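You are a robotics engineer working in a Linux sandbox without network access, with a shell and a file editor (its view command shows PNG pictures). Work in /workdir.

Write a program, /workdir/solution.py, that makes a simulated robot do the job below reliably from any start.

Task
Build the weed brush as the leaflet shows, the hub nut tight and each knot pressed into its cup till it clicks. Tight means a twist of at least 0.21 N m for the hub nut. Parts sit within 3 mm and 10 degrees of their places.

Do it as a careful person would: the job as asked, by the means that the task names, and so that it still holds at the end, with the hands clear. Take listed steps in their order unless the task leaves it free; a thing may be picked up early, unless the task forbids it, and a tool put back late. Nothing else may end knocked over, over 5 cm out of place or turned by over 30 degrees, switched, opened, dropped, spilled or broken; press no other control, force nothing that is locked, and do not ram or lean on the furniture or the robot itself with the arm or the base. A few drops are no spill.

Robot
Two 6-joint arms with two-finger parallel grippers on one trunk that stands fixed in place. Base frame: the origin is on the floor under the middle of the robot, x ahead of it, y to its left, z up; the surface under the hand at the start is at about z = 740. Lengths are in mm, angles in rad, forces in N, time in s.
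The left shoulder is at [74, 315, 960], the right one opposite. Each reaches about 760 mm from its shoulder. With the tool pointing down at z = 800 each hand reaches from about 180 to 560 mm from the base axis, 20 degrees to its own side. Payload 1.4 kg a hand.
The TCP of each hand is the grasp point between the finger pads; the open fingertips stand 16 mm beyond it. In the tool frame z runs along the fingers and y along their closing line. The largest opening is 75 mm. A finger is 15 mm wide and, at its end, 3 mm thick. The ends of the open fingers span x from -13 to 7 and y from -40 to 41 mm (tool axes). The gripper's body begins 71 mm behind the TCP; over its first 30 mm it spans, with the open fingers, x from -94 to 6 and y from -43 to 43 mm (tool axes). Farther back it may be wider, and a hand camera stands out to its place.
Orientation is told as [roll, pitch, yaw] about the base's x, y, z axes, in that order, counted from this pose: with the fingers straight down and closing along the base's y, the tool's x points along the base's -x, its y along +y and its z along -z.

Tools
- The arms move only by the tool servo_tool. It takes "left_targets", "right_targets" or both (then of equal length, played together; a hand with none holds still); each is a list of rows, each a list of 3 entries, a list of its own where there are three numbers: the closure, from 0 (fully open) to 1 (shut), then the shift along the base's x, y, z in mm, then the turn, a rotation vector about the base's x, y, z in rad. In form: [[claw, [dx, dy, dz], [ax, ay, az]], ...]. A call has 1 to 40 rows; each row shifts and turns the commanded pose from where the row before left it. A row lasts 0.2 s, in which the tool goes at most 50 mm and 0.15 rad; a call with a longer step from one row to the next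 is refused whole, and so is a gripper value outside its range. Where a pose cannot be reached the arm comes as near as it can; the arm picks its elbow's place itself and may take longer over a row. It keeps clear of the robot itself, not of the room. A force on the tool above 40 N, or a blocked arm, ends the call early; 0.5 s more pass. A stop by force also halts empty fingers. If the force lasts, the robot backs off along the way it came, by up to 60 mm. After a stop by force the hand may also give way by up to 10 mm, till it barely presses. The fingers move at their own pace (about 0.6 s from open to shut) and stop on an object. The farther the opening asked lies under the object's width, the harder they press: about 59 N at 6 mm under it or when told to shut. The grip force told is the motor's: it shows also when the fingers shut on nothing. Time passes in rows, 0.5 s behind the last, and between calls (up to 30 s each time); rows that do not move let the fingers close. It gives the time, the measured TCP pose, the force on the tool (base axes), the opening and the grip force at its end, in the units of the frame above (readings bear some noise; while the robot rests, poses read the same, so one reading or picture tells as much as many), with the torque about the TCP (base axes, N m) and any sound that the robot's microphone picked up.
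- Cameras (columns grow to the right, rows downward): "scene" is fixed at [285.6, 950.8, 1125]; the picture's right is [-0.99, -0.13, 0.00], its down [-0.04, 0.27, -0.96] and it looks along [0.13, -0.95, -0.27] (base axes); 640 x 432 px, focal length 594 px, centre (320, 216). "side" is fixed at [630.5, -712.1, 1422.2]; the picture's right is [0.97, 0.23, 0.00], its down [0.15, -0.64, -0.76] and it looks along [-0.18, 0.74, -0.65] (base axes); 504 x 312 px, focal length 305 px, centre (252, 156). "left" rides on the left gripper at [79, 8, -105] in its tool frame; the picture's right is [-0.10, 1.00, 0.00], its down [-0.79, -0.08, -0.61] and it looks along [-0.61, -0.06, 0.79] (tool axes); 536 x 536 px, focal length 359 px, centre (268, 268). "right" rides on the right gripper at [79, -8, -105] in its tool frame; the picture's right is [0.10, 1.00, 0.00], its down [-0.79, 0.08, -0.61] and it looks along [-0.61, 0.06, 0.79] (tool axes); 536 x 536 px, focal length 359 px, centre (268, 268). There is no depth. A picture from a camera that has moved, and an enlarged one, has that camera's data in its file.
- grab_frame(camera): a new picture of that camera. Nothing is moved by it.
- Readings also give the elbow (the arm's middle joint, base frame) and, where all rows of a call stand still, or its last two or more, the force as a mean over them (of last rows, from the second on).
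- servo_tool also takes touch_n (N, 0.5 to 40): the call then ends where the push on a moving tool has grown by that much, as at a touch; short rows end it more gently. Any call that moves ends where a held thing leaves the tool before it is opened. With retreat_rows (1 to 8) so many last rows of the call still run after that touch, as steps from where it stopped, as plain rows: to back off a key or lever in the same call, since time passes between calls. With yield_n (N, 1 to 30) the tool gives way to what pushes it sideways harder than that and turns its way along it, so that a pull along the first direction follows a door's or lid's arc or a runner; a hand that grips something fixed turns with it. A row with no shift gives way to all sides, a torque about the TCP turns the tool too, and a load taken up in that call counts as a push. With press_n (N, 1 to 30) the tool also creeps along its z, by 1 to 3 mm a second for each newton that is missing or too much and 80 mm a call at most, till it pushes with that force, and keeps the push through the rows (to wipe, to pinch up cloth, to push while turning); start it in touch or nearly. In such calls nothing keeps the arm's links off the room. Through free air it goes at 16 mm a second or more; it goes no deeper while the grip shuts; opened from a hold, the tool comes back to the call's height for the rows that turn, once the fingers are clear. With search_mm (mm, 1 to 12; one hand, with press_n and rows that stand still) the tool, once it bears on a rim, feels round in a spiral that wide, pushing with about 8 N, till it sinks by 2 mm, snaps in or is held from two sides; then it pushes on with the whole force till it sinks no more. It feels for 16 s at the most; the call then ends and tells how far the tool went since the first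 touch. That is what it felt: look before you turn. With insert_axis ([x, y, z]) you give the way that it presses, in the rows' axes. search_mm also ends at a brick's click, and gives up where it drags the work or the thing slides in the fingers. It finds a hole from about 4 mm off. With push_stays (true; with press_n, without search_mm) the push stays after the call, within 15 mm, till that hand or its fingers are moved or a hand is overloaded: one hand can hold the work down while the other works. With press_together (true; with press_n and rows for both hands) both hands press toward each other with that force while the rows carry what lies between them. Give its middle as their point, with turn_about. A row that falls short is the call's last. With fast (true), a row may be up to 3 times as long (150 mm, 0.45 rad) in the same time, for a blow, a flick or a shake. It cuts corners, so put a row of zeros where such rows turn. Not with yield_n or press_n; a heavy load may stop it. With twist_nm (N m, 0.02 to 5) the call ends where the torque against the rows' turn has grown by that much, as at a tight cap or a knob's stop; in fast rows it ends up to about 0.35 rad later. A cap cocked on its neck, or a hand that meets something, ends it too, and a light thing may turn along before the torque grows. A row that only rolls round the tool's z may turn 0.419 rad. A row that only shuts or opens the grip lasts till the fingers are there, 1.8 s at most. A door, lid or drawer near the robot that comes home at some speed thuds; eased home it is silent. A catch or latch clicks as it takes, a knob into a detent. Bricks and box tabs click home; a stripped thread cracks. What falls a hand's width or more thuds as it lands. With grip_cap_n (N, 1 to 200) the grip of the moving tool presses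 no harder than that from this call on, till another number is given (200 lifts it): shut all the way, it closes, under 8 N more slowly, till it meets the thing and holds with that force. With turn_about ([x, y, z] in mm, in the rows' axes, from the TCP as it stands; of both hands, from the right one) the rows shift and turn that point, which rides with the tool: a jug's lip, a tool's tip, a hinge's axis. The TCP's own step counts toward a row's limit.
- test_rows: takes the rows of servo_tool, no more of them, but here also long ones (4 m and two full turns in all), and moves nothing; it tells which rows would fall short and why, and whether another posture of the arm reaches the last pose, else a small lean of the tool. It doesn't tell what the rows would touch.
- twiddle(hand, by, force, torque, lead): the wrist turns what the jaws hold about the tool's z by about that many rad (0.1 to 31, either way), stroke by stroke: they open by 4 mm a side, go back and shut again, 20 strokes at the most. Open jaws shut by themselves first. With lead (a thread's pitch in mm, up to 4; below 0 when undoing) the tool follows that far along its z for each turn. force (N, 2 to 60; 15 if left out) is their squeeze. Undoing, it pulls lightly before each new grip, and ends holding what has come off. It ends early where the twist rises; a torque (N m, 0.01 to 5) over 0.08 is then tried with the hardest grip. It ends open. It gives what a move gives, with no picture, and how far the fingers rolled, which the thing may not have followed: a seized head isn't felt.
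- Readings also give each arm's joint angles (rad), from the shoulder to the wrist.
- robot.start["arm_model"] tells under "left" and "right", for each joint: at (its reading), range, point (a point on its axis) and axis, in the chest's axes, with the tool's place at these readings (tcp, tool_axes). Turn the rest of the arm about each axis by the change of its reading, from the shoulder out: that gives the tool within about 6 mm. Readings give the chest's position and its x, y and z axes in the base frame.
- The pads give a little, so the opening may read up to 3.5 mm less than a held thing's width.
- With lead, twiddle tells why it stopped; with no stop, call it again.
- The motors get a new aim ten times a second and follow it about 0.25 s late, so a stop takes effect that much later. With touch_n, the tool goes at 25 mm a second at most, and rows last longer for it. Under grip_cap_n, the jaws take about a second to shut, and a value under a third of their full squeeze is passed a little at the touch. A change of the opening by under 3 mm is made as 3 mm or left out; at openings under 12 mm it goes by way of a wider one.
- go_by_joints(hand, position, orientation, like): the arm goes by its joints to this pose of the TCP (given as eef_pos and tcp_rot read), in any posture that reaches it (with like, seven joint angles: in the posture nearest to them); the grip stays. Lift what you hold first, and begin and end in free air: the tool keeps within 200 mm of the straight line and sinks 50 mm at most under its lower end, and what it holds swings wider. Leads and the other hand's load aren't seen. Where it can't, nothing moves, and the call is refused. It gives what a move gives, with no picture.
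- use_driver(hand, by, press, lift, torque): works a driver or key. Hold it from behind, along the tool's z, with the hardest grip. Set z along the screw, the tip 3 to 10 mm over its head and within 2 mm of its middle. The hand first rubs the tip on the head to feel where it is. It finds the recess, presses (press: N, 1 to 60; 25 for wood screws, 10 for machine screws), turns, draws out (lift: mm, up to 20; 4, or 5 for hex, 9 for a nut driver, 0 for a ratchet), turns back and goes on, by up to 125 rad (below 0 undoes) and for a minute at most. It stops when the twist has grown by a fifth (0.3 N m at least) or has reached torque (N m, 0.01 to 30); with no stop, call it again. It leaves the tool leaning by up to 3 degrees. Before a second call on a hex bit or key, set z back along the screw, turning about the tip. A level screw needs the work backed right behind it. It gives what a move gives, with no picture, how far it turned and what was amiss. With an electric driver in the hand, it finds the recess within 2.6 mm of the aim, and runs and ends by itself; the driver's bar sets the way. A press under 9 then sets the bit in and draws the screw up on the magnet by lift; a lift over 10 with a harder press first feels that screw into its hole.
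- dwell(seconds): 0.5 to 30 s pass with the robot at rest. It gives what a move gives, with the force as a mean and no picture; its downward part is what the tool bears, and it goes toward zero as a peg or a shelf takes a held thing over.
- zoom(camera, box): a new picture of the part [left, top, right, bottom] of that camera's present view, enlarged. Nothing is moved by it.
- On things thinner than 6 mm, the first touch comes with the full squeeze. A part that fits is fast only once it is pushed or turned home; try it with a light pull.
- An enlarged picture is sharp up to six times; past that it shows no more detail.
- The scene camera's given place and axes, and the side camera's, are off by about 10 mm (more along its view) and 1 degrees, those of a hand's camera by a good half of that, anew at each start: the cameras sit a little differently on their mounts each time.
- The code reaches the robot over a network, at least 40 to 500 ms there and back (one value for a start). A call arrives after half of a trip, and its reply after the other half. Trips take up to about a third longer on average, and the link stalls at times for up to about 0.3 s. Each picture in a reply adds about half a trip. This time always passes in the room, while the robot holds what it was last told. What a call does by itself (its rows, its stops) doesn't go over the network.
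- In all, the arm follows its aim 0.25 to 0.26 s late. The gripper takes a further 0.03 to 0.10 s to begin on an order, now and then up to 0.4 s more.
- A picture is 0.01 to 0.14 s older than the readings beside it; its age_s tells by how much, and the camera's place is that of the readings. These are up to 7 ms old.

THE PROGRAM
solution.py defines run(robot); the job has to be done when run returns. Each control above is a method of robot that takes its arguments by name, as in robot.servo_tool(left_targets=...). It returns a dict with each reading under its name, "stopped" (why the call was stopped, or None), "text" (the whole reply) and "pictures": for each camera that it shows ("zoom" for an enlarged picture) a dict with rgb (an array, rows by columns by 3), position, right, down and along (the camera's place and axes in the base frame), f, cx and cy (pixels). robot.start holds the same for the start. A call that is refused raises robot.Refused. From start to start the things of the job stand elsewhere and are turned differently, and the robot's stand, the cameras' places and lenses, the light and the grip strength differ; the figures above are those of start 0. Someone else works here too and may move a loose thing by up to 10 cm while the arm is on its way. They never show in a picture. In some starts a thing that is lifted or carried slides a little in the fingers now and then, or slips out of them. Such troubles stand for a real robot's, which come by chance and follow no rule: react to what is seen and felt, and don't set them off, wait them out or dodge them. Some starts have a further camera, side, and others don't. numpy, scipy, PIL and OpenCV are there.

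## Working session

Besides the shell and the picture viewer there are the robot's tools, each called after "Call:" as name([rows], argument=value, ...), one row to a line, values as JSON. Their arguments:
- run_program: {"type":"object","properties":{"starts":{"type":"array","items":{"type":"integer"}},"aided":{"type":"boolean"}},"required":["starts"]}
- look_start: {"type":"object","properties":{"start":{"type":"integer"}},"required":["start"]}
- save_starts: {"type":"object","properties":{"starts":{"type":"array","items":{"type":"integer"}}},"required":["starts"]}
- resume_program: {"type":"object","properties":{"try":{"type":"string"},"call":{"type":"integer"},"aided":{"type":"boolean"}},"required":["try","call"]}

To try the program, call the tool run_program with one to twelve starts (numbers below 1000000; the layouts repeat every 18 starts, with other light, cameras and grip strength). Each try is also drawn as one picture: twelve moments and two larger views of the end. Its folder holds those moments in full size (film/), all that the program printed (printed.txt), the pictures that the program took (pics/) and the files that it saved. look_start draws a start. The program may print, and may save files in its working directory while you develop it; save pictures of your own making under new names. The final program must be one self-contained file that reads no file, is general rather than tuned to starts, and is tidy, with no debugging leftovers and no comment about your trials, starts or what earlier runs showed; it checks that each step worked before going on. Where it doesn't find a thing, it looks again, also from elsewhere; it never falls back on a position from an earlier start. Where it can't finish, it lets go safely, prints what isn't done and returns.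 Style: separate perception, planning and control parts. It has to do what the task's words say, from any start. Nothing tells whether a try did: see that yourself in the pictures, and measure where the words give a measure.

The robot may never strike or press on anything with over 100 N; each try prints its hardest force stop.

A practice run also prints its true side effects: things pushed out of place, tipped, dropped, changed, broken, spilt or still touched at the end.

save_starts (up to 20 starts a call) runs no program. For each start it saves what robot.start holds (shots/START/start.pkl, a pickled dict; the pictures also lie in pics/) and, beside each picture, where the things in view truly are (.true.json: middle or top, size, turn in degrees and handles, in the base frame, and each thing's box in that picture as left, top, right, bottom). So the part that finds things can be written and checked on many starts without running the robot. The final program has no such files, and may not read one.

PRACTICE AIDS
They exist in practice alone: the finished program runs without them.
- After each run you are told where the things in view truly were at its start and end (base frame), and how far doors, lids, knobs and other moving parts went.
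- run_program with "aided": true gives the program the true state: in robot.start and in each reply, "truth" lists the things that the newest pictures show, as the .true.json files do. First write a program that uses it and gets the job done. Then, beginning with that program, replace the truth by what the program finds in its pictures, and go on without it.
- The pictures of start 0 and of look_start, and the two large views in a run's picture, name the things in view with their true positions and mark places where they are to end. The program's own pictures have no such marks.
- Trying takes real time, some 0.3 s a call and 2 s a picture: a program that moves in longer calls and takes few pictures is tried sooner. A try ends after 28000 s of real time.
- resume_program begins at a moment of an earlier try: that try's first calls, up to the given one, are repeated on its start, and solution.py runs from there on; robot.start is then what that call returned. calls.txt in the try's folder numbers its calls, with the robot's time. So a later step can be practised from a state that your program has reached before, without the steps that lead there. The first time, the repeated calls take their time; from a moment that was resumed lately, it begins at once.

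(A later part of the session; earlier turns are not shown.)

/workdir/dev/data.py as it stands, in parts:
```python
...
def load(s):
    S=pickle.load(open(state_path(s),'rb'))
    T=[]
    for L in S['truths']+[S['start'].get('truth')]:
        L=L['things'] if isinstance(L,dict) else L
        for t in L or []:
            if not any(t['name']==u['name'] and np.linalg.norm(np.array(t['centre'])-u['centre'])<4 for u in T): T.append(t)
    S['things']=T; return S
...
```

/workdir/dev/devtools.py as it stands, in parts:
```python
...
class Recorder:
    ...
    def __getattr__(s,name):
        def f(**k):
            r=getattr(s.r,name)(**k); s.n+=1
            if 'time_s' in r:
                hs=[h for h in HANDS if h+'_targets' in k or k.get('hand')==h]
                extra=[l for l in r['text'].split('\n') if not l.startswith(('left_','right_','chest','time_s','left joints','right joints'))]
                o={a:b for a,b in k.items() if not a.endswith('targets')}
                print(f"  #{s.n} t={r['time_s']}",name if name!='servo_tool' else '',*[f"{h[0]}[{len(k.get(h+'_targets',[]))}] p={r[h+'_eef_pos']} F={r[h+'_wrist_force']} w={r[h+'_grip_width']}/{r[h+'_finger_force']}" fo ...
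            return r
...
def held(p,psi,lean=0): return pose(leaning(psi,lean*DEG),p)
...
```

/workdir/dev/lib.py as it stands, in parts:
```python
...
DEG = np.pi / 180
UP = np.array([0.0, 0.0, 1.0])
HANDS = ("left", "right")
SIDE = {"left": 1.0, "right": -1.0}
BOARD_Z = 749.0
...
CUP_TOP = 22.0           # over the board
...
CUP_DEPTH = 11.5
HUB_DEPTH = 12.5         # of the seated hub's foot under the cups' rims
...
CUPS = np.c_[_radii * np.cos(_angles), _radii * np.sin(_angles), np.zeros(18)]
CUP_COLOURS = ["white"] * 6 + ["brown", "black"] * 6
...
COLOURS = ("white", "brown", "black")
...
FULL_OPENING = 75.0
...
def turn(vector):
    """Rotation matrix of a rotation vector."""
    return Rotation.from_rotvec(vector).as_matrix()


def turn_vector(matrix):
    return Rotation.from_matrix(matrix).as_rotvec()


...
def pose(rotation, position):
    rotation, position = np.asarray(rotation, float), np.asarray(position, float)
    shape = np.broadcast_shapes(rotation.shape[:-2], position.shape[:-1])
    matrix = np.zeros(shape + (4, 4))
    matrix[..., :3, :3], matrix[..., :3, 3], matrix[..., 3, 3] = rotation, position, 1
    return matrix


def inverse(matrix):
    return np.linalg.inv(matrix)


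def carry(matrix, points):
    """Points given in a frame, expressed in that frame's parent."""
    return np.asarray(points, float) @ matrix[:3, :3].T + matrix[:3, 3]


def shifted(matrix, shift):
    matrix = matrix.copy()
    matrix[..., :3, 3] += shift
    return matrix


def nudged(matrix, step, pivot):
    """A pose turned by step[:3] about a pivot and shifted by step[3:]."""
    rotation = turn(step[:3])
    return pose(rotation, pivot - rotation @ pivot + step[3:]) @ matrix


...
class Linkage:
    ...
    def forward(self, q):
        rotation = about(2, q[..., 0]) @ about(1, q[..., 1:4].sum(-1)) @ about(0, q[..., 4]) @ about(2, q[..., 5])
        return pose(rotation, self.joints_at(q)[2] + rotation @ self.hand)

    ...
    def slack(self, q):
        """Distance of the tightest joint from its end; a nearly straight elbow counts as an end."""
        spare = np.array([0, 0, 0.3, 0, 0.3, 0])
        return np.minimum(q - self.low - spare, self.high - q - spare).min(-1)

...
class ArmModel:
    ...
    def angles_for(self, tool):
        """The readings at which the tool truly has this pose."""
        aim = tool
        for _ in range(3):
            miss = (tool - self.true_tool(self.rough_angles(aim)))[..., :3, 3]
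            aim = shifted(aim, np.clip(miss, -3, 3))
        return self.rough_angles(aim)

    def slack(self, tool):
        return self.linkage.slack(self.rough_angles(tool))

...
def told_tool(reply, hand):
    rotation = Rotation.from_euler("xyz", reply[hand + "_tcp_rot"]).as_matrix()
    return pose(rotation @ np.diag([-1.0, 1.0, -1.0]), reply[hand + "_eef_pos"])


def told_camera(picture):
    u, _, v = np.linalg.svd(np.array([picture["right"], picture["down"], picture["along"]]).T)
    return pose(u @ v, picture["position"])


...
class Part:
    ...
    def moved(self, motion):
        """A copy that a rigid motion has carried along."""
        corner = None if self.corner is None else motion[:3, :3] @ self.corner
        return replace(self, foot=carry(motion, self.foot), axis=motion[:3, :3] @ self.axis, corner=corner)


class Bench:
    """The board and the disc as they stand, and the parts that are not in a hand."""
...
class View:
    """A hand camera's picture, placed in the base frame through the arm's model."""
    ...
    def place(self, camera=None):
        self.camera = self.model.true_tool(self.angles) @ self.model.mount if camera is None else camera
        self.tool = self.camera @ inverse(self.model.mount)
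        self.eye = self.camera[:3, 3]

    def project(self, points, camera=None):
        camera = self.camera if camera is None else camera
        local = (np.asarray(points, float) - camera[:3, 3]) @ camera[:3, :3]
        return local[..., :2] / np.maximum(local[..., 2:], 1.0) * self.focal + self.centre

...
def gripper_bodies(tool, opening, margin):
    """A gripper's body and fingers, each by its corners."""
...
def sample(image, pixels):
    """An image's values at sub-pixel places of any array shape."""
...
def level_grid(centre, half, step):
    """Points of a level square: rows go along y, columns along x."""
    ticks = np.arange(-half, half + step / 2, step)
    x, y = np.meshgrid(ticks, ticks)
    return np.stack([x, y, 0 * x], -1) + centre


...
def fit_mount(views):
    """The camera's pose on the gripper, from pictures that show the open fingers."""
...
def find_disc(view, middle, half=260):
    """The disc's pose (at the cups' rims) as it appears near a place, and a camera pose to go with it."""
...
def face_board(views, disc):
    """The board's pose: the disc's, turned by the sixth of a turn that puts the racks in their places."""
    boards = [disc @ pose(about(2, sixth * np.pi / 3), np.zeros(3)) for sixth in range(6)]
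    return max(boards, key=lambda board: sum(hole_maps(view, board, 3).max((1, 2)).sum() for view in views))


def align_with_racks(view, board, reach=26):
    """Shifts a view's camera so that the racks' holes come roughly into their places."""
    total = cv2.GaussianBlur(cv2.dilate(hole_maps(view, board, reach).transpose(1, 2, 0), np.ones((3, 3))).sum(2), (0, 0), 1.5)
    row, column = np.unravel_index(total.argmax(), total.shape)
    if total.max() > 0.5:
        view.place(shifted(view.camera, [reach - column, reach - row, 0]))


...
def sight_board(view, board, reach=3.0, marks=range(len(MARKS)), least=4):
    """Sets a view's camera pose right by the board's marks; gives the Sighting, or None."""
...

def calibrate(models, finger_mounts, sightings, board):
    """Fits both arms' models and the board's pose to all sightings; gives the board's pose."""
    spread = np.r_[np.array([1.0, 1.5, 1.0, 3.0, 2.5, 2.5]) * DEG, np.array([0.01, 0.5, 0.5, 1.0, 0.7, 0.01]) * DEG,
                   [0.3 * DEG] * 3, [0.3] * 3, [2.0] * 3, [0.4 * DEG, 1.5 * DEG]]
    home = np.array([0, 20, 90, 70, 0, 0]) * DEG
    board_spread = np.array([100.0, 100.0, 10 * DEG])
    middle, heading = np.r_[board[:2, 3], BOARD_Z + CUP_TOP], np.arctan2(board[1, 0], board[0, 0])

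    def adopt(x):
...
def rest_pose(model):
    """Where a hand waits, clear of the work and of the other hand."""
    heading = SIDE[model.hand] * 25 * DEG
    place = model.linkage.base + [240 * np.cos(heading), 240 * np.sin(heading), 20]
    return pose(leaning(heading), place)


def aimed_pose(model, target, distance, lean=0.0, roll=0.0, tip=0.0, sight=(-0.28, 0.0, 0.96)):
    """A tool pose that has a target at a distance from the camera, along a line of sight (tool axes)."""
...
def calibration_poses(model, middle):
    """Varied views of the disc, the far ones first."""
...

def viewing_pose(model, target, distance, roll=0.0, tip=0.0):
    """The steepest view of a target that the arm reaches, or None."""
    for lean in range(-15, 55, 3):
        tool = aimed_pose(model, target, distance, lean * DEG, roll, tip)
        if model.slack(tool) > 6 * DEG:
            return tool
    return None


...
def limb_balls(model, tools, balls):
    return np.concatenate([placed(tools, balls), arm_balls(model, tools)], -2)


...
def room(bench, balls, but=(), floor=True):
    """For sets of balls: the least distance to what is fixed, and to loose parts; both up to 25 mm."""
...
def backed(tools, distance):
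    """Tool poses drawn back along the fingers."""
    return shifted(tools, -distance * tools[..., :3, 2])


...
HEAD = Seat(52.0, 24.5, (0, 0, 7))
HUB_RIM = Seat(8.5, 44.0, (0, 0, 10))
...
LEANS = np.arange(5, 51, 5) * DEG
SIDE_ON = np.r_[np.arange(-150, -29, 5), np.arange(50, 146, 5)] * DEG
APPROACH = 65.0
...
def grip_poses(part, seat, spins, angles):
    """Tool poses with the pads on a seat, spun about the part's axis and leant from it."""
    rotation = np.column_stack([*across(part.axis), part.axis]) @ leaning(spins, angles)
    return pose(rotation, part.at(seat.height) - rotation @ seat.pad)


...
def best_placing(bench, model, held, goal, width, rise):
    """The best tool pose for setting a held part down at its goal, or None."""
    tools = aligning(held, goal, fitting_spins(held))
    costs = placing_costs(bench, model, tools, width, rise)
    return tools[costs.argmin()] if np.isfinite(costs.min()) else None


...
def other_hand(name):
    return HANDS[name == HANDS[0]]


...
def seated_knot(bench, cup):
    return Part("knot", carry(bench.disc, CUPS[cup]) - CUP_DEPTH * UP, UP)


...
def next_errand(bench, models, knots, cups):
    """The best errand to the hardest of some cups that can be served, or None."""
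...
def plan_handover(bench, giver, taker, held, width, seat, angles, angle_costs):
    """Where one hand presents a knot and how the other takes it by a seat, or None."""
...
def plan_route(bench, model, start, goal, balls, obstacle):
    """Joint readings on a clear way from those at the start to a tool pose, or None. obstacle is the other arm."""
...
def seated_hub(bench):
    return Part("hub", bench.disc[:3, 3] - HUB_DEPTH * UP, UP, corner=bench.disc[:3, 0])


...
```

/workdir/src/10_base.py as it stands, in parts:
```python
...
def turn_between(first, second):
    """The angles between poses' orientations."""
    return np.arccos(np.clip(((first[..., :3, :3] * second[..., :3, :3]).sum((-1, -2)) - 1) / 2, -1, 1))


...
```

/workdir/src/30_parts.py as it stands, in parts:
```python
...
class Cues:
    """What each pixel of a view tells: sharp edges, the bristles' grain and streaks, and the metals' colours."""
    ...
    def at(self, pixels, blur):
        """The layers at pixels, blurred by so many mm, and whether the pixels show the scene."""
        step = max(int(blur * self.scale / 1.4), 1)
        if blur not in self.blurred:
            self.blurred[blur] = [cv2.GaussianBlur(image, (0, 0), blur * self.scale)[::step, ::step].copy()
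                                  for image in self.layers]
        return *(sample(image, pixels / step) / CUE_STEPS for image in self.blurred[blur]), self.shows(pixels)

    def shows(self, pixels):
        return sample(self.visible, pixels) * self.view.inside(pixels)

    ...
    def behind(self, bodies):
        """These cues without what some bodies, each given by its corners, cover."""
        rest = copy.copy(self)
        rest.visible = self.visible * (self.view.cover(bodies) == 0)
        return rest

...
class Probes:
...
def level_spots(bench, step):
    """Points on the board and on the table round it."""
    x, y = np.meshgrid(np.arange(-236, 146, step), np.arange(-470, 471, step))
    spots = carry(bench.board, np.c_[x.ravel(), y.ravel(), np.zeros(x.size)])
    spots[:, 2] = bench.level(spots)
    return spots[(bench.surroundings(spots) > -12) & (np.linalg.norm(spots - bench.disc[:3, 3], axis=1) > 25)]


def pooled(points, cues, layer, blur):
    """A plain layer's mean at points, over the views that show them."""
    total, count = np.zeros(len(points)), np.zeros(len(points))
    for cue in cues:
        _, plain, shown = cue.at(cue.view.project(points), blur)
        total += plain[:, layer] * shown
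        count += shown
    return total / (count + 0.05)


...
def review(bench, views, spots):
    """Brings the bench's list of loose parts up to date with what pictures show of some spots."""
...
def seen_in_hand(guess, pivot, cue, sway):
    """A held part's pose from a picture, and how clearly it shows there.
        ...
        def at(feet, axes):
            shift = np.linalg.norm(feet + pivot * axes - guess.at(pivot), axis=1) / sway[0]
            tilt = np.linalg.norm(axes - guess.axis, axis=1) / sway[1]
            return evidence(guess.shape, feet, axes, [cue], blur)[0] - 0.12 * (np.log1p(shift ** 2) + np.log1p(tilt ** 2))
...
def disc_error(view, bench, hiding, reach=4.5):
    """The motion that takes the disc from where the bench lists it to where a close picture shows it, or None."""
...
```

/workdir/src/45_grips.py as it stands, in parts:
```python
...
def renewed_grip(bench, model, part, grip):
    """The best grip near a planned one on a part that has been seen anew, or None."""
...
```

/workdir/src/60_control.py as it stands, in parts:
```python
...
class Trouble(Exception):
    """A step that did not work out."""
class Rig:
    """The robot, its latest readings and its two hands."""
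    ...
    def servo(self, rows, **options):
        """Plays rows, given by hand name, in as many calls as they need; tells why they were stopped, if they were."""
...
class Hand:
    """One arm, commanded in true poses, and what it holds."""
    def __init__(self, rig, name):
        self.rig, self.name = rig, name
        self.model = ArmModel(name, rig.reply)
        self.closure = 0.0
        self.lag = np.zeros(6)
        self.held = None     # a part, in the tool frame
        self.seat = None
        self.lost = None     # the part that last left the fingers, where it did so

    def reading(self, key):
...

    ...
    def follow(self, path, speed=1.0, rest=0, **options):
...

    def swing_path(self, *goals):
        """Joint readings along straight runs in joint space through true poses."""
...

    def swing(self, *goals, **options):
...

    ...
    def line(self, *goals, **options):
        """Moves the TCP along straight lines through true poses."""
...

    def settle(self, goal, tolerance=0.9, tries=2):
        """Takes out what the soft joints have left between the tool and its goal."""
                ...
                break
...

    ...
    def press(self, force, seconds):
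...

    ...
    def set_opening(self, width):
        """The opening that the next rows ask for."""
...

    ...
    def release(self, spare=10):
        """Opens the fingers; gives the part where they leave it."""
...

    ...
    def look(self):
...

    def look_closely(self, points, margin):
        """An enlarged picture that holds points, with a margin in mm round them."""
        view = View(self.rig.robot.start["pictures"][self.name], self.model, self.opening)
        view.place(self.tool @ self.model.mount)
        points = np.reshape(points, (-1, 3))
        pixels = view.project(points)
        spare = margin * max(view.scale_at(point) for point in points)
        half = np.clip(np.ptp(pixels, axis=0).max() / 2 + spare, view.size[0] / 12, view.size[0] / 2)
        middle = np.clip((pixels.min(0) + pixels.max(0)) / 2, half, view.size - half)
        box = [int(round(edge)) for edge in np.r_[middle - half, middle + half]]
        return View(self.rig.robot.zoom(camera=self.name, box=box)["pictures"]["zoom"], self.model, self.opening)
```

```bash
cd /workdir && python3 - <<'E'
p='src/60_control.py'; s=open(p).read()
s=s.replace('''        self.closure = 0.0
        self.lag''','''        self.finder = View(rig.reply["pictures"][name], self.model, FULL_OPENING)
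        self.closure = 0.0
        self.lag''')
s=s.replace('''        view = View(self.rig.robot.start["pictures"][self.name], self.model, self.opening)
        view.place''','''        view = self.finder
        view.place''')
open(p,'w').write(s)
p='src/30_parts.py'; s=open(p).read()
s=s.replace('''def pooled(''','''def spots_near(bench, point, radius):
    spots = level_spots(bench, 3.0)
    return spots[np.linalg.norm(spots[:, :2] - point[:2], axis=1) < radius]


def pooled(''')
open(p,'w').write(s)
p='src/40_plan.py'; s=open(p).read()
a=s.index("def viewing_pose(")
s=s[:a]+'''def viewing_pose(model, target, distance, roll=0.0):
    """The steepest view of a target that the arm reaches, or None."""
    for lean in range(-15, 55, 3):
        tool = aimed_pose(model, target, distance, lean * DEG, roll)
        if model.slack(tool) > 6 * DEG:
            return tool
    return None


def survey_spots(hand, board, offset=(0, 0)):
    """Overlapping spots on a hand's half of the board, in the order of one sweep."""
    rows = [(-175, (350, 215, 70)), (-50, (100, 240, 380)), (75, (350, 215, 75))]
    return [carry(board, [x + offset[0], SIDE[hand] * (y + offset[1]), -CUP_TOP]) for x, columns in rows for y in columns]


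def side_glance(bench, model, tool, point, balls):
    """A tool pose that sees a point from another side than a given one does, or None."""
    for step in (22, -22, 14, -14):
        for axis in (0, 1):
            aside = nudged(backed(tool, 25), np.r_[step * DEG * tool[:3, axis], 0, 0, 0], point)
            if model.slack(aside) > 4 * DEG and min(room(bench, limb_balls(model, aside, balls))) > 15:
                return aside
    return None
'''
open(p,'w').write(s)
E
cat > src/70_scout.py <<'E'


# ======================================================================================
# The job, first half: getting to know the arms and the bench
# ======================================================================================

class Scout:
    """Moves the hands about the bench and keeps the list of what lies on it."""

    def __init__(self, robot):
        self.rig = Rig(robot)
        self.hands = self.rig.hands
        self.models = {name: hand.model for name, hand in self.hands.items()}
        self.bench = None
        self.surveys = 0

    def partner(self, hand):
        return self.hands[other_hand(hand.name)]

    def move(self, hand, goal, rest=0):
        """Takes a hand to a pose on a way that is clear of the bench and of the other arm."""
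        path = plan_route(self.bench, hand.model, hand.angles, goal, hand.balls, self.partner(hand).limb)
        if path is None:
            raise Trouble(f"the {hand.name} hand finds no clear way")
        hand.follow(path, rest=rest)

    def send_home(self, hand):
        home = rest_pose(hand.model)
        if np.linalg.norm(hand.tool[:3, 3] - home[:3, 3]) > 30:
            self.move(hand, home)

    def reach(self, hand, goal, rest=0):
        """Takes a hand to a pose after the other has made room."""
        self.send_home(self.partner(hand))
        self.move(hand, goal, rest)

    # ---- calibration

    def seek_disc(self, hand):
        """Looks along the bench, from high up, until the disc shows."""
        for x, y in itertools.product((480, 400, 580), (0, 150, -150)):
            spot = np.array([x, y, BOARD_Z])
            poses = [aimed_pose(hand.model, spot, 430, lean * DEG) for lean in range(5, 50, 5)]
            reachable = [tool for tool in poses if hand.model.slack(tool) > 5 * DEG]
            if reachable:
                hand.swing(reachable[0], rest=2)
                view = hand.look()
                found = find_disc(view, spot)
                if found:
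                    return view, found[0]
        raise Trouble("the disc is not to be seen")

    def prepare(self):
        """Learns from the disc, the racks and the fingers where the hands truly are, then finds the parts."""
        self.rig.servo({name: hand.rows(hand.swing_path(rest_pose(hand.model))) for name, hand in self.hands.items()})
        views, mounts = [], {}
        for name, hand in self.hands.items():
            view, disc = self.seek_disc(hand)
            own = [view]
            for tool in calibration_poses(hand.model, disc[:3, 3]):
                hand.swing(tool, rest=2)
                own.append(hand.look())
            hand.swing(shifted(hand.tool, 50 * UP), rest_pose(hand.model))
            hand.model.mount = mounts[name] = fit_mount(own)
            views += own
        views = [view for view in views if place_by_disc(view, disc)]
        for name in HANDS:
            if sum(view.model.hand == name for view in views) < 4:
                raise Trouble(f"the {name} camera does not show the disc well enough")
        board = face_board(views[::2], disc)
        sightings = list(filter(None, (sight_board(view, board) for view in views)))
        board = calibrate(self.models, mounts, sightings, board)
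        views = self.sweep(board)
        for view in views:
            align_with_racks(view, board)
            sightings += filter(None, [sight_board(view, board, reach=5)])
        self.bench = Bench(calibrate(self.models, mounts, sightings, board))
        for view in views:
            view.place()
        review(self.bench, views, level_spots(self.bench, 3.0))

    # ---- looking for parts

    def sweep(self, board):
        """Overlapping pictures of the whole board, each time from other places."""
        offset, distance, roll = [((0, 0), 280, 0), ((35, 45), 265, 35), ((-25, -40), 265, -35)][self.surveys % 3]
        self.surveys += 1
        views = []
        for name, hand in self.hands.items():
            for spot in survey_spots(name, board, offset):
                tool = viewing_pose(hand.model, spot, distance, roll * DEG)
                if tool is not None:
                    hand.swing(tool, rest=3)
                    views.append(hand.look_closely(spot, 125))
            hand.swing(rest_pose(hand.model))
        return views

    def survey(self):
        for hand in self.hands.values():
            hand.set_opening(FULL_OPENING)
            self.send_home(hand)
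        review(self.bench, self.sweep(self.bench.board), level_spots(self.bench, 3.0))

    def look_about(self, point):
        """Brings the list up to date round a point where a part went missing."""
        hand = self.hands["left" if point[1] > 0 else "right"]
        hand.set_opening(FULL_OPENING)
        views = []
        for shift, roll in (([30, 45], 30), ([30, -45], -30), ([-55, 0], 0)):
            spot = np.r_[point[:2] + shift, BOARD_Z]
            tool = viewing_pose(hand.model, spot, 280, roll * DEG)
            if tool is not None:
                self.reach(hand, tool, rest=3)
                views.append(hand.look_closely(spot, 125))
        review(self.bench, views, spots_near(self.bench, point, 135))

    def loose(self, shape, colour=""):
        """The listed parts of a kind that are yet to be fitted; knots of unknown colour come in where others lack."""
        parts = [part for part in self.bench.listed(shape) if not part.fitted]
        return [part for part in parts if part.colour == colour] or [part for part in parts if not part.colour]

    def find(self, shape, colour=""):
        """The loose parts of a kind; looks anew if none is listed."""
        if not self.loose(shape, colour):
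            self.survey()
        if not self.loose(shape, colour):
            raise Trouble(f"no loose {colour} {shape} is to be seen")
        return self.loose(shape, colour)
E
cat > src/80_job.py <<'E'


# ======================================================================================
# The job, second half: the steps of the leaflet
# ======================================================================================

class Job(Scout):
    def __init__(self, robot):
        super().__init__(robot)
        self.free_cups = list(range(len(CUPS)))
        self.missed = None       # where a part went missing

    # ---- picking up and handing over

    def inspect(self, hand, part, grip):
        """Goes before a grip and looks at the part from close by; gives the grip as it must now be."""
        start = backed(grip.tool, APPROACH)
        hand.set_opening(grip.seat.width + 22)
        stands = [start]
        if part.shape != "knot" or part.failures:
            stands.insert(0, side_glance(self.bench, hand.model, start, part.middle, hand.balls))
        views, listed = [], replace(part)
        for stand in (stand for stand in stands if stand is not None):
            self.reach(hand, stand, rest=4)
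            views.append(hand.look_closely(part.middle, 70))
        review(self.bench, views, spots_near(self.bench, listed.middle, 45))
        if part not in self.bench.parts:
            self.missed = listed.middle
            raise Trouble(f"the {listed.name} is no longer where it was")
        if part.colour != listed.colour:
            raise Trouble(f"a closer look shows a {part.name}")
        grip = renewed_grip(self.bench, hand.model, part, grip)
        if grip is None:
            raise Trouble(f"the {part.name} cannot be taken as planned")
        return grip

    def close_in(self, hand, part, grip):
        """Slides the fingers round a part and shuts them; backs away if they do not get it."""
        before = backed(grip.tool, 16)
        hand.set_opening(grip.opening)
        hand.line(backed(grip.tool, 45), before, speed=0.6)
        hand.settle(before)
        hand.line(grip.tool, speed=0.25)
        hand.settle(grip.tool, 1.3, tries=1)
        if np.linalg.norm(hand.tool[:3, 3] - grip.tool[:3, 3]) > 3.2 or not hand.take(part, grip.seat):
            hand.grip(grip.opening)
            hand.line(backed(grip.tool, APPROACH), speed=0.6)
            return False
        return True

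    def pick(self, part, grip):
        """Takes a part from the bench; gives the hand that holds it."""
        hand = self.hands[grip.hand]
        grip = self.inspect(hand, part, grip)
        if not self.close_in(hand, part, grip):
            part.failures += 1
            raise Trouble(f"the {hand.name} hand did not get hold of the {part.name}")
        self.bench.parts.remove(part)
        hand.line(shifted(hand.tool, 17 * UP), speed=0.4)
        return hand

    def sight_held(self, holder, viewer, points=(), margin=25):
        """Corrects a held part's pose by a picture from one of the hands, and gives that picture."""
        guess = holder.part
        view = viewer.look_closely([guess.foot, guess.at(guess.length), *points], margin)
        cue = Cues(view, guess.middle)
        if viewer is not holder:
            cue = cue.behind(gripper_bodies(holder.tool, holder.opening, 2))
        fit, clearness = seen_in_hand(guess, holder.seat.height, cue, (1.5, 3 * DEG))
        if clearness > 0.3:
            holder.held = fit.moved(inverse(holder.tool))
        return view

    def hand_over(self, giver, seat, leans):
        """The other hand takes a held knot by a seat; leans are the costs of its leans for a grip by the head."""
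        taker = self.partner(giver)
        angles, costs = (LEANS, leans) if seat is HEAD else (SIDE_ON[::6], abs(np.cos(SIDE_ON[::6])))
        plan = plan_handover(self.bench, giver.model, taker.model, giver.held, giver.opening, seat, angles, costs)
        if plan is None:
            raise Trouble("the hands find no way to meet")
        self.reach(giver, plan.giver)
        taker.set_opening(plan.grip.opening)
        self.move(taker, backed(plan.grip.tool, APPROACH), rest=4)
        for _ in range(2):
            self.sight_held(giver, taker)
            tools = grip_poses(giver.part, seat, np.arange(360) * DEG, plan.grip.angle)
            if self.close_in(taker, giver.part, replace(plan.grip, tool=tools[turn_between(tools, plan.grip.tool).argmin()])):
                giver.release(12)
                giver.line(backed(giver.tool, APPROACH))
                return taker
        raise Trouble(f"the {taker.name} hand did not get hold of the {giver.held.name}")

    # ---- setting down

    def placing(self, hand, goal, hover, near=None):
        tool = best_placing(self.bench, hand.model, hand.held, goal, hand.opening, hover, near)
        if tool is None:
            raise Trouble(f"the {hand.name} hand cannot bring the {hand.held.name} to its place")
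        return tool

    def aim(self, hand, goal):
        """Looks at the held part and the disc in one picture; gives the goal as that shows it."""
        view = self.sight_held(hand, hand, [goal.at(CUP_DEPTH)], 30 if goal.shape == "knot" else 65)
        error = disc_error(view, self.bench, [hand.part])
        return goal if error is None else goal.moved(error)

    def height_over(self, hand, goal):
        return hand.part.foot[2] - goal.foot[2]

    def enter(self, hand, goal, entry, hover, tool=None):
        """Lowers the held part into its place, which it enters at a height over its goal."""
        tool = self.placing(hand, goal, hover) if tool is None else tool
        self.reach(hand, shifted(tool, hover * UP), rest=4)
        for _ in range(6):
            seen = self.aim(hand, goal)
            tool = self.placing(hand, seen, hover, hand.tool)
            if turn_between(tool, hand.tool) > 6 * DEG:
                self.move(hand, shifted(tool, hover * UP), rest=4)
                continue
            above = shifted(tool, (hover - 14) * UP)
            hand.line(shifted(tool, (hover - 6) * UP), above, speed=0.4)
            hand.settle(above)
            hand.press(3, 1.6)
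            if self.height_over(hand, seen) < entry - 3.5:
                return seen
            hand.line(shifted(tool, hover * UP), speed=0.5, rest=3)
        raise Trouble(f"the {hand.held.name} does not go into its place")

    def let_go(self, hand, fitted=None):
        """Takes the push off, opens the fingers and backs away; fitted is the pose in which the part stays for good."""
        for _ in range(3):
            hand.press(1, 1.6)
            if hand.reading("wrist_force")[2] < 4:
                break
        part = hand.release()
        self.bench.parts.append(part if fitted is None else replace(part, foot=fitted.foot, axis=fitted.axis, fitted=True))
        hand.line(backed(hand.tool, 28), speed=0.5)

    # ---- the steps

    def fit_hub(self):
        hub, goal = self.find("hub")[0], seated_hub(self.bench)
        hand = self.pick(hub, self.plan_carry(hub, goal, HUB_RIM))
        seen = self.enter(hand, goal, HUB_DEPTH, 47)
        hand.press(6, 1.6)
        self.let_go(hand, goal)

    def plan_carry(self, part, goal, seat):
        grip = plan_carry(self.bench, self.models, part, goal, seat)
        if grip is None:
            raise Trouble(f"no hand can bring the {part.name} to its place")
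        return grip

    def fit_knot(self, colour):
        cups = [cup for cup in self.free_cups if CUP_COLOURS[cup] == colour]
        errand = next_errand(self.bench, self.models, self.find("knot", colour), cups)
        if errand is None:
            raise Trouble(f"no hand can bring a {colour} knot to a cup")
        hand = self.pick(errand.knot, errand.grip)
        for seat in errand.passes:
            hand = self.hand_over(hand, seat, errand.leans)
        goal = seated_knot(self.bench, errand.cup)
        seen = self.enter(hand, goal, CUP_DEPTH, 29)
        clicks = self.rig.clicks
        for force in (18, 24, 30):
            hand.press(force, 2.0)
            if self.rig.clicks > clicks:
                break
        else:
            raise Trouble(f"the {colour} knot does not click")
        self.free_cups.remove(errand.cup)
        self.let_go(hand, goal)
E
python3 - <<'E'
p='/workdir/src/20_view.py'; s=open(p).read()
s=s.replace('''def calibrate(models''','''def place_by_disc(view, disc):
    """Sets a view's camera pose right by the disc alone; tells whether that shows well enough."""
    view.place()
    found = find_disc(view, disc[:3, 3], half=220)
    if found:
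        view.place(disc @ inverse(found[0]) @ found[1])
    return bool(found and sight_board(view, disc, marks=range(len(CUPS))))


def calibrate(models''')
open(p,'w').write(s)
E
cat > dev/devtools.py.new <<'E'
import sys,pickle,time,os,glob,traceback
os.environ.setdefault('OMP_NUM_THREADS','1'); os.environ.setdefault('OPENBLAS_NUM_THREADS','1')
sys.path.insert(0,'/workdir'); sys.path.insert(0,'/workdir/dev')
import numpy as np, cv2
import lib
from lib import *
np.set_printoptions(precision=2,suppress=True,linewidth=220,legacy='1.25')
class Recorder:
    "wraps the robot; logs calls compactly to out.txt"
    def __init__(s,robot,n=0): s.r=robot; s.start=robot.start; s.Refused=robot.Refused; s.n=n; s.truth=None; s.t=0
    def __getattr__(s,name):
        def f(**k):
            s.n+=1; r=getattr(s.r,name)(**k)
            if r.get('truth'): s.truth=r['truth']['things'] if isinstance(r['truth'],dict) else r['truth']
            if name in('zoom','grab_frame'): print(f"    #{s.n} {name} {k['camera']}")
            elif 'time_s' in r:
                s.t=r['time_s']; hs=[h for h in HANDS if h+'_targets' in k or k.get('hand')==h]
                extra=[l for l in r['text'].split('\n') if l and l!=r['stopped'] and not l.startswith(('left_','right_','chest','time_s','left joints','right joints'))]
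                o={a:b for a,b in k.items() if not a.endswith('targets') and a!='insert_axis'}
                print(f"    #{s.n} t={r['time_s']}",name if name!='servo_tool' else '',*[f"{h[0]}[{len(k.get(h+'_targets',[]))}] p={r[h+'_eef_pos']} F={r[h+'_wrist_force']} Mz={r[h+'_moment'][2]} w={r[h+'_grip_width']}" for h in hs],o or '',r['stopped'] or '',extra or '',flush=True)
            return r
        return f
def begin(robot,n=0):
    sys.stdout=open('out.txt','w',buffering=1); return Recorder(robot,n)
def save_job(job):
    R=job.rig.robot; job.rig.robot=None
    pickle.dump(job,open(f'job_{R.n}.pkl','wb')); job.rig.robot=R; print(f'SAVED job_{R.n} t={R.t} cpu={time.process_time():.0f}')
def load_job(robot,path):
    job=pickle.load(open('/workdir/runs/'+path+'.pkl','rb')); R=begin(robot,int(path.split('_')[-1])); job.rig.robot=R
    if 'left_eef_pos' in robot.start: job.rig.reply=robot.start
    return job,R
def job_from_survey(robot,s):
    S=pickle.load(open(glob.glob(f'/workdir/runs/0[12][90]_start{s}/state.pkl')[0],'rb')); R=begin(robot,77); R.start=S['start']; job=Job(R); job.rig.reply=robot.start
    job.models=S['models']
    for n,h in job.hands.items(): h.model=h.finder.model=job.models[n]
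    job.bench=Bench(S['disc']); job.surveys=1; review(job.bench,S['views'],level_spots(job.bench,3.0)); return job,R
OFF=np.array([.8,0,.4])
def versus(R,p):
    "a part against the truth of the newest picture"
    L=[t for t in R.truth or [] if t['name'].endswith(p.shape)]
    txt=f"{p.name} {p.middle} ax={p.axis} tilt={np.degrees(np.arccos(np.clip(p.axis[2],-1,1))):.1f}"
    if p.corner is not None: txt+=f" corner={np.degrees(np.arctan2(p.corner[1],p.corner[0]))%60:.1f}"
    if L:
        t=min(L,key=lambda t:np.linalg.norm(t['centre']-p.middle)); e=p.middle-OFF-t['centre']
        if np.linalg.norm(e)<25: txt+=f" | ERR {e.round(1)} tilt={t.get('tilt')} yaw={t.get('yaw')} {t['name']}"
    return txt
def instrument(R):
    def wrap(cls,name,after=None,before=None):
        f=getattr(cls,name)
        def g(*a,**k):
            if before: before(*a,**k)
            r=f(*a,**k)
            if after: after(r,*a,**k)
            return r
        setattr(cls,name,g)
    wrap(Job,'inspect',before=lambda j,h,p,g:print('PICK',h.name,p.name,p.middle,p.axis,'seat',g.seat.height,'angle',round(g.angle/DEG),'open',g.opening,'cost',round(g.cost,1)),
         after=lambda r,j,h,p,g:print('  seen',versus(R,p),'q',round(p.clearness,2),'open',r.opening,'cost',round(r.cost,1)))
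    wrap(Hand,'take',after=lambda r,h,p,s:print('  take',r,h.opening,'part in tool',p.moved(inverse(h.tool)).at(s.height),p.moved(inverse(h.tool)).axis))
    wrap(lib,'seen_in_hand',after=lambda r,g,*a:print('  inhand q',round(r[1],2),'dfoot',r[0].foot-g.foot,'dtop',r[0].at(g.length)-g.at(g.length),versus(R,r[0])))
    wrap(lib,'disc_error',after=lambda r,v,b,*a:print('  disc',None if r is None else (carry(r,v.tool[:3,3]*[1,1,0]+[0,0,771])-v.tool[:3,3]*[1,1,0]-[0,0,771],np.degrees(turn_vector(r[:3,:3])))))
    wrap(Job,'height_over',after=lambda r,j,h,g:print('  height',round(r,1),'foot off',(h.part.foot-g.foot)[:2],'axis',h.part.axis))
    wrap(Job,'enter',before=lambda j,h,g,*a,**k:print('ENTER',h.name,g.foot,'lean',round(np.degrees(np.arccos(-h.held.axis[2])))))
    wrap(Job,'hand_over',before=lambda j,h,s,l:print('PASS from',h.name,'to seat',s.height))
    wrap(Hand,'settle',before=lambda h,g,*a,**k:print('  settle',h.tool[:3,3]-g[:3,3],round(turn_between(h.tool,g)/DEG,1)))
def scene_zoom(robot,p,half,pic,cam='scene'):
    C=told_camera(pic); x=(np.array(p)-C[:3,3])@C[:3,:3]; u=x[:2]/x[2]*pic['f']+[pic['cx'],pic['cy']]; s=half*pic['f']/x[2]
    H,W=pic['rgb'].shape[:2]; u=np.clip(u,[s*1.48,s],[W-s*1.48,H-s])
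    return robot.zoom(camera=cam,box=[int(u[0]-s*1.48),int(u[1]-s),int(u[0]+s*1.48),int(u[1]+s)])
def load_pic(path):
    import json; from PIL import Image
    j=json.load(open(path[:-4]+'.json')); j['rgb']=np.array(Image.open(path).convert('RGB')); return j
def rectify(v,c,half,step): return sample(v.rgb,v.project(level_grid(c,half,step)))[::-1]
E
mv dev/devtools.py dev/devtools_old.py; mv dev/devtools.py.new dev/devtools.py; python3 build.py
cat > solution.py <<'E'
import sys; sys.path.insert(0,'/workdir/dev')
from devtools import *
def run(robot):
    s=int(os.getcwd().split('start')[-1]); job,R=job_from_survey(robot,s); instrument(R)
    try:
        for step in (job.fit_hub,)+(lambda:job.fit_knot('white'),)*6:
            step(); save_job(job)
    except Exception: traceback.print_exc(file=sys.stdout)
E
cat > tmp/dry.py <<'E'
"kinematic dry run: perfect robot, no pictures"
import sys; sys.path.insert(0,'/workdir/dev')
from data import *
from scipy.spatial.transform import Rotation
class Fake:
    class Refused(Exception): pass
    def __init__(s,start): s.start=start; s.T={h:told_tool(start,h) for h in HANDS}; s.w={h:75. for h in HANDS}; s.t=0; s.n=0
    def servo_tool(s,**k):
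        r={'stopped':None,'text':''}; s.n+=1
        for h in HANDS:
            rows=k.get(h+'_targets')
            if rows:
                assert len(rows)<=40
                for c,d,a in rows:
                    assert np.linalg.norm(d)<=50 and np.linalg.norm(a)<=0.15,(d,a)
                    s.T[h]=pose(turn(a)@s.T[h][:3,:3],s.T[h][:3,3]+d); s.w[h]=75*(1-c) if c<1 else s.shut(h)
                s.t+=0.2*len(rows)+0.9
                if 'press_n' in k:
                    H=s.job.hands[h]; s.T[h]=shifted(s.T[h],np.array(k['insert_axis'])*max(H.part.foot[2]-s.floor,0)); r['text']='snap'*(k['press_n']>15)
            r[h+'_eef_pos']=s.T[h][:3,3]; r[h+'_tcp_rot']=Rotation.from_matrix(s.T[h][:3,:3]@np.diag([-1,1,-1])).as_euler('xyz'); r[h+'_grip_width']=s.w[h]; r[h+'_wrist_force']=r[h+'_moment']=[0,0,0]
        return r
    def shut(s,h): return s.want[h]
def dry(s):
    S=load(s); models,b=pickle.load(open(f'tmp/bench{s}.pkl','rb')); F=Fake(S['start']); F.want={}; job=Job(F); F.job=job; job.models=models; job.bench=b
    for n,h in job.hands.items(): h.model=models[n]; F.T[n]=h.model.linkage.forward(h.model.angles_for(rest_pose(h.model)))
    job.rig.reply=F.servo_tool(); return job,F
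Hand.look_closely=lambda *a:None; lib.review=lambda *a:None; Job.sight_held=lambda *a,**k:None; lib.disc_error=lambda *a:None
_take=Hand.take
def take(h,p,seat): h.rig.robot.want[h.name]=seat.width-1.3; return _take(h,p,seat)
Hand.take=take
_enter=Job.enter
def enter(j,h,g,*a,**k): j.rig.robot.floor=g.foot[2]; return _enter(j,h,g,*a,**k)
Job.enter=enter
if __name__=='__main__':
  for s in map(int,sys.argv[1:]):
    job,F=dry(s); t=time.process_time(); out=[]
    for k in job.bench.parts:
        if k.shape=='knot' and not k.colour: k.colour='black'
    for name,step in [('hub',job.fit_hub)]+[(c,lambda c=c:job.fit_knot(c)) for c in COLOURS for _ in range(6)]:
        if name in COLOURS and not job.loose('knot',name): continue
        try: step()
        except Trouble as e:
            tb=[f.name for f in traceback.extract_tb(e.__traceback__)]; out.append((name,str(e),tb[2:-1]))
            for n,h in job.hands.items(): h.held=None; h.closure=0; F.w[n]=75; F.T[n]=h.model.linkage.forward(h.model.angles_for(rest_pose(h.model)))
            job.rig.reply=F.servo_tool()
    print(s,'sim',round(F.t),'calls',F.n,'cpu',round(time.process_time()-t),'left',job.free_cups,out,flush=True)
E
(OMP_NUM_THREADS=1 ./py tmp/mem.py 22 24 33 > tmp/a.txt 2>&1 & OMP_NUM_THREADS=1 ./py tmp/mem.py 34 > tmp/b.txt 2>&1; wait); cat tmp/a.txt tmp/b.txt | sed "s/np.float64//g; s/ knot//g; s/'//g"; timeout 400 ./py tmp/dry.py 18
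```

```text
22 MB 285 cpu 18 {nut: 1, black: 6, white: 6, brown: 6, hub: 1} minq [0.58 0.59 0.59] []
24 MB 285 cpu 16 {nut: 1, brown: 6, black: 6, white: 6, hub: 1} minq [0.54 0.59 0.6 ] []
33 MB 294 cpu 18 {white: 6, brown: 6, black: 6, nut: 1, hub: 1} minq [0.32 0.48 0.56] [(brown, brown, 5.1), (brown, brown, 4.2)]
34 MB 289 cpu 24 {brown: 6, nut: 1, black: 6, white: 6, hub: 1} minq [0.52 0.55 0.59] []
18 sim 740 calls 364 cpu 29 left [3, 11, 12] [('white', 'the left hand finds no clear way', ['fit_knot', 'hand_over']), ('brown', 'the left hand did not get hold of the brown knot', ['fit_knot']), ('black', 'the hands find no way to meet', ['fit_knot'])]
```

```bash
cd /workdir && (OMP_NUM_THREADS=1 nohup ./py tmp/dry.py 19 20 21 22 23 24 25 26 27 28 29 30 31 32 33 34 35 > tmp/dry.txt 2>&1 &)
```

```text
(no output)
```

Call:
resume_program(try="019_start18", call=77, aided=true)

```text
start 18: the program ran to its end; ended at 228 s after 47 calls; force stops 0; side effects: wb hub is still touched; picture: runs/021_start18/film.png
truly, at the start (base frame, mm): drive hub middle [348.0, 200.0, 756.0], turned -76.0 degrees; hub nut middle [595.0, -333.0, 759.0], turned -157.0 degrees; white knot middle [600.0, 222.0, 758.0], turned -6.0 degrees; white knot middle [470.0, 224.0, 779.0], turned 92.0 degrees; white knot middle [410.0, 337.0, 779.0], turned -90.0 degrees; white knot middle [580.0, -171.0, 758.0], turned 67.0 degrees; white knot middle [410.0, -221.0, 779.0], turned -90.0 degrees; white knot middle [619.0, -129.0, 758.0], turned -7.0 degrees; brown knot middle [552.0, 180.0, 758.0], turned 50.0 degrees; brown knot middle [591.0, 357.0, 758.0], turned -131.0 degrees; brown knot middle [470.0, 337.0, 779.0], turned -90.0 degrees; brown knot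 middle [470.0, -165.0, 779.0], turned -90.0 degrees; brown knot middle [569.0, -217.0, 758.0], turned 179.0 degrees; brown knot middle [353.0, -330.0, 758.0], turned -70.0 degrees; black knot middle [530.0, 225.0, 779.0], turned -90.0 degrees; black knot middle [530.0, 281.0, 779.0], turned -90.0 degrees
truly, at the end (base frame, mm): drive hub middle [503.0, 32.0, 811.0], turned -89.0 degrees; hub nut middle [595.0, -333.0, 759.0], turned -157.0 degrees; white knot middle [600.0, 222.0, 758.0], turned -6.0 degrees; white knot middle [470.0, 224.0, 779.0], turned 92.0 degrees; white knot middle [410.0, 337.0, 779.0], turned -90.0 degrees; white knot middle [580.0, -171.0, 758.0], turned 67.0 degrees; white knot middle [410.0, -221.0, 779.0], turned -90.0 degrees; white knot middle [619.0, -129.0, 758.0], turned -7.0 degrees; brown knot middle [552.0, 180.0, 758.0], turned 50.0 degrees; brown knot middle [591.0, 357.0, 758.0], turned -131.0 degrees; brown knot middle [470.0, 337.0, 779.0], turned -90.0 degrees; brown knot middle [470.0, -165.0, 779.0], turned -90.0 degrees; brown knot middle [569.0, -217.0, 758.0], turned 179.0 degrees; brown knot middle [353.0, -330.0, 758.0], turned -70.0 degrees; black knot middle [530.0, 225.0, 779.0], turned -90.0 degrees; black knot middle [530.0, 281.0, 779.0], turned -90.0 degrees
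```

```bash
cd /workdir; cut -c1-230 runs/021_start18/out.txt; cat tmp/dry.txt; ls runs/021_start18/pics | tail
```

```text
PICK left hub [348.86 199.88 756.5 ] [0. 0. 1.] seat 8.5 angle 10 open 56.0 cost 2.4
    #78 t=161.5  l[13] p=[342.4, 240.8, 847.3] F=[0.6, -0.2, -0.2] Mz=-0.03 w=66.0   
    #79 zoom left
    #80 t=164.3  l[9] p=[334.8, 201.7, 832.9] F=[1.3, 0.5, -0.4] Mz=0.01 w=66.0   
    #81 zoom left
  seen hub [349.68 198.75 756.5 ] ax=[0. 0. 1.] tilt=0.0 corner=14.0 | ERR [ 0.9 -1.2  0.1] tilt=0 yaw=-76.0 drive hub q 0.86 open 56.0 cost 0.0
    #82 t=166.4  l[4] p=[344.6, 198.4, 782.7] F=[-1.3, 1.2, 1.3] Mz=0.0 w=56.1   
  settle [ 0.24  0.39 -1.63] 0.3
    #83 t=167.3  l[1] p=[343.7, 198.2, 785.0] F=[0.8, -0.9, -0.4] Mz=0.02 w=56.1   
    #84 t=168.1  l[1] p=[344.6, 198.3, 784.5] F=[0.3, 0.4, -0.3] Mz=-0.03 w=56.1   
    #85 t=169.6  l[4] p=[346.8, 196.8, 768.4] F=[-0.2, -0.7, 0.3] Mz=-0.01 w=56.1   
  settle [-0.12 -0.1  -0.2 ] 0.3
    #86 t=170.9  l[2] p=[346.2, 196.9, 767.8] F=[0.0, 0.2, 2.7] Mz=0.01 w=42.6   
  take True 42.6 part in tool [-0.78  0.32  9.36] [-0.17 -0.01 -0.98]
    #87 t=172.2  l[3] p=[347.5, 197.2, 785.2] F=[1.4, -0.2, -1.8] Mz=0.0 w=42.6   
ENTER left [506.21  30.49 758.5 ] lean 10
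    #88 t=176.3  l[17] p=[500.9, 26.6, 824.6] F=[-0.6, 0.6, -0.3] Mz=-0.03 w=42.6   
    #89 zoom left
  inhand q 0.97 dfoot [ 1.73 -0.9  -1.08] dtop [ 1.17 -0.83 -1.09] hub [506.15  30.21 810.13] ax=[-0.04  0.01  1.  ] tilt=2.1 corner=59.7 | ERR [ 1.4 -1.8 -0.3] tilt=0 yaw=-90.0 drive hub
  disc (array([-0.07, -1.15,  0.45]), array([ 0.03, -0.14, -0.03]))
    #90 t=178.6  l[6] p=[501.5, 26.2, 811.5] F=[2.1, -1.3, -0.4] Mz=0.0 w=42.6   
  settle [ 0.35  0.35 -2.38] 1.2
    #91 t=179.7  l[1] p=[501.1, 25.4, 812.8] F=[4.9, -3.0, -2.1] Mz=-0.01 w=42.6   
    #92 t=180.6  l[1] p=[501.9, 25.2, 814.8] F=[1.9, -0.7, -0.9] Mz=0.03 w=42.6   
    #93 t=182.8  l[8] p=[500.6, 24.3, 792.4] F=[4.6, -3.4, -1.1] Mz=-0.03 w=42.6 {'press_n': 3}  
  height 11.6 foot off [-0.31 -1.37] axis [-0.01  0.02  1.  ]
    #94 t=185.1  l[8] p=[502.8, 26.8, 828.8] F=[-1.4, 1.3, -0.2] Mz=0.02 w=42.6   
    #95 zoom left
  inhand q 0.92 dfoot [ 0.49 -0.14 -0.66] dtop [ 0.39 -0.17 -0.66] hub [507.78  30.47 813.59] ax=[-0.02  0.01  1.  ] tilt=1.4 corner=0.1 | ERR [ 3.  -0.5 -1.8] tilt=1 yaw=-89.0 drive hub
  disc (array([0.27, 0.51, 0.3 ]), array([ 0.07, -0.12,  0.05]))
    #96 t=187.1  l[4] p=[501.0, 27.9, 813.8] F=[3.3, -2.6, -0.6] Mz=0.04 w=42.6   
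  settle [-0.22  0.17 -0.56] 1.3
    #97 t=188.0  l[1] p=[502.0, 25.5, 818.5] F=[4.4, -3.2, -1.2] Mz=0.04 w=42.6   
    #98 t=188.9  l[1] p=[499.6, 29.9, 809.6] F=[-1.9, 1.3, -0.8] Mz=0.01 w=42.6   
    #99 t=191.2  l[8] p=[500.5, 29.3, 793.4] F=[2.7, -1.5, 2.9] Mz=0.01 w=42.6 {'press_n': 3}  
  height 12.2 foot off [-0.52  1.78] axis [-0.01  0.01  1.  ]
    #100 t=193.4  l[8] p=[502.3, 27.4, 825.4] F=[-0.9, 0.2, -0.2] Mz=0.01 w=42.6   
    #101 zoom left
  inhand q 0.95 dfoot [ 0.25 -0.55  0.17] dtop [ 0.26 -0.4   0.17] hub [506.77  30.87 810.29] ax=[-0.01  0.02  1.  ] tilt=1.2 corner=0.0 | ERR [ 2.  -1.1 -1.1] tilt=2 yaw=-89.0 drive hub
  disc (array([-0.26, -0.15,  0.14]), array([ 0.03, -0.08,  0.04]))
    #102 t=195.6  l[5] p=[499.6, 30.0, 811.7] F=[4.3, -1.5, -0.6] Mz=0.0 w=42.6   
  settle [-0.53  2.3  -2.33] 1.7
    #103 t=196.7  l[2] p=[500.5, 26.0, 817.0] F=[2.1, -1.4, -0.3] Mz=-0.03 w=42.6   
    #104 t=197.5  l[1] p=[500.3, 27.3, 814.2] F=[1.3, 0.6, -1.0] Mz=0.0 w=42.6   
    #105 t=199.8  l[8] p=[499.8, 27.7, 793.3] F=[0.8, -1.1, 2.9] Mz=0.03 w=42.6 {'press_n': 3}  
  height 12.4 foot off [-0.26  0.37] axis [-0.01  0.02  1.  ]
    #106 t=202.1  l[8] p=[501.2, 27.0, 824.7] F=[-1.1, 0.1, -1.1] Mz=0.0 w=42.6   
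    #107 zoom left
  inhand q 0.92 dfoot [-0.01 -0.1  -0.5 ] dtop [-0.13 -0.19 -0.5 ] hub [506.05  30.25 809.13] ax=[-0.02  0.01  1.  ] tilt=1.2 corner=0.1 | ERR [ 2.3 -1.7 -2.3] tilt=2 yaw=-89.0 drive hub
  disc (array([-0.65, -0.81,  0.19]), array([ 0.05, -0.12, -0.07]))
    #108 t=204.2  l[5] p=[500.1, 27.0, 814.3] F=[-1.6, 1.3, -0.4] Mz=0.0 w=42.6   
  settle [ 0.1  -0.18 -0.33] 1.7
    #109 t=205.3  l[2] p=[498.5, 26.9, 813.2] F=[-4.3, 2.5, -1.5] Mz=0.04 w=42.6   
    #110 t=206.2  l[1] p=[499.7, 25.8, 815.9] F=[-3.5, 2.2, -0.2] Mz=-0.06 w=42.6   
    #111 t=208.4  l[8] p=[498.9, 26.0, 793.2] F=[0.0, 0.0, 1.9] Mz=-0.01 w=42.6 {'press_n': 3}  
  height 11.7 foot off [-1.27 -0.67] axis [-0.    0.01  1.  ]
    #112 t=210.9  l[9] p=[503.0, 26.3, 828.0] F=[-0.6, 0.1, -0.9] Mz=0.02 w=42.6   
    #113 zoom left
  inhand q 0.95 dfoot [ 0.18 -0.17  0.44] dtop [ 0.2  -0.25  0.44] hub [506.55  30.02 812.56] ax=[-0.01  0.01  1.  ] tilt=1.0 corner=0.4 | ERR [ 1.8 -1.  -1.8] tilt=2 yaw=-89.0 drive hub
  disc (array([-0.38,  0.84,  0.17]), array([ 0.04, -0.08,  0.08]))
    #114 t=213.3  l[6] p=[499.7, 29.9, 817.0] F=[-1.6, 0.1, -0.4] Mz=-0.01 w=42.6   
  settle [-0.43  0.8   2.9 ] 1.4
    #115 t=214.2  l[1] p=[500.2, 28.3, 812.0] F=[-4.7, 2.9, -0.1] Mz=-0.01 w=42.6   
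    #116 t=215.2  l[1] p=[500.2, 29.3, 812.6] F=[-4.1, 1.8, -0.1] Mz=-0.03 w=42.6   
    #117 t=217.5  l[8] p=[500.0, 28.9, 793.5] F=[0.0, 0.6, 0.9] Mz=0.0 w=42.6 {'press_n': 3}  
  height 12.5 foot off [-0.1   0.19] axis [-0.01  0.01  1.  ]
    #118 t=219.6  l[7] p=[501.0, 28.6, 826.0] F=[-1.3, 0.9, -0.5] Mz=0.0 w=42.6   
    #119 zoom left
  inhand q 0.97 dfoot [-0.24  0.02 -0.23] dtop [-0.07  0.34 -0.24] hub [505.97  31.46 810.8 ] ax=[0.   0.04 1.  ] tilt=2.1 corner=0.5 | ERR [ 3.2 -1.5 -1.6] tilt=2 yaw=-89.0 drive hub
  disc (array([0.16, 0.16, 0.3 ]), array([ 0.04, -0.09,  0.06]))
    #120 t=221.8  l[5] p=[500.6, 29.4, 814.5] F=[2.0, -0.4, 0.3] Mz=-0.02 w=42.6   
  settle [ 0.16  1.21 -0.07] 2.2
    #121 t=222.8  l[2] p=[499.4, 28.1, 813.9] F=[-1.9, 1.8, -0.8] Mz=-0.01 w=42.6   
    #122 t=223.7  l[1] p=[500.0, 27.5, 814.9] F=[-4.2, 3.4, -0.5] Mz=0.0 w=42.6   
    #123 t=226.0  l[8] p=[499.4, 27.2, 793.6] F=[3.4, -2.4, 2.0] Mz=0.02 w=42.6 {'press_n': 3}  
  height 12.1 foot off [-1.26 -0.31] axis [-0.01  0.01  1.  ]
    #124 t=228.0  l[7] p=[501.0, 27.9, 825.4] F=[-0.5, -0.4, -0.7] Mz=-0.01 w=42.6   
Traceback (most recent call last):
  File "solution.py", line 7, in run
    step(); save_job(job)
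    ~~~~^^
  File "/workdir/dev/lib.py", line 2286, in fit_hub
    seen = self.enter(hand, goal, HUB_DEPTH, 47)
  File "/workdir/dev/devtools.py", line 52, in g
    r=f(*a,**k)
  File "/workdir/dev/lib.py", line 2269, in enter
    raise Trouble(f"the {hand.held.name} does not go into its place")
lib.Trouble: the hub does not go into its place
19 sim 758 calls 359 cpu 33 left [2, 3, 4, 10, 12, 14] [('white', 'the hands find no way to meet', ['fit_knot']), ('white', 'the right hand did not get hold of the white knot', ['fit_knot']), ('white', 'the left hand did not get hold of the white knot', ['fit_knot']), ('brown', 'the right hand did not get hold of the brown knot', ['fit_knot']), ('brown', 'the left hand did not get hold of the brown knot', ['fit_knot']), ('brown', 'the hands find no way to meet', ['fit_knot'])]
20 sim 828 calls 405 cpu 46 left [1, 2, 13] [('white', 'the right hand did not get hold of the white knot', ['fit_knot']), ('white', 'the left hand did not get hold of the white knot', ['fit_knot']), ('black', 'the right hand did not get hold of the black knot', ['fit_knot'])]
21 sim 789 calls 383 cpu 35 left [3, 12, 14] [('white', 'the left hand finds no clear way', ['fit_knot', 'hand_over']), ('brown', 'the hands find no way to meet', ['fit_knot']), ('brown', 'the left hand did not get hold of the brown knot', ['fit_knot'])]
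22 sim 891 calls 416 cpu 54 left [3, 13] [('white', 'the hands find no way to meet', ['fit_knot']), ('black', 'the hands find no way to meet', ['fit_knot'])]
23 sim 767 calls 368 cpu 46 left [1, 2, 11, 13] [('white', 'the hands find no way to meet', ['fit_knot']), ('white', 'the hands find no way to meet', ['fit_knot']), ('black', 'the left hand finds no clear way', ['fit_knot', 'pick', 'inspect', 'reach']), ('black', 'the left hand finds no clear way', ['fit_knot', 'pick', 'inspect', 'reach'])]
24 sim 810 calls 391 cpu 51 left [3, 12, 14] [('white', 'the hands find no way to meet', ['fit_knot']), ('brown', 'the right hand did not get hold of the brown knot', ['fit_knot']), ('brown', 'the right hand did not get hold of the brown knot', ['fit_knot'])]
117_zoom.json
117_zoom.png
124_zoom.json
124_zoom.png
131_zoom.json
131_zoom.png
137_zoom.json
137_zoom.png
144_zoom.json
144_zoom.png
```

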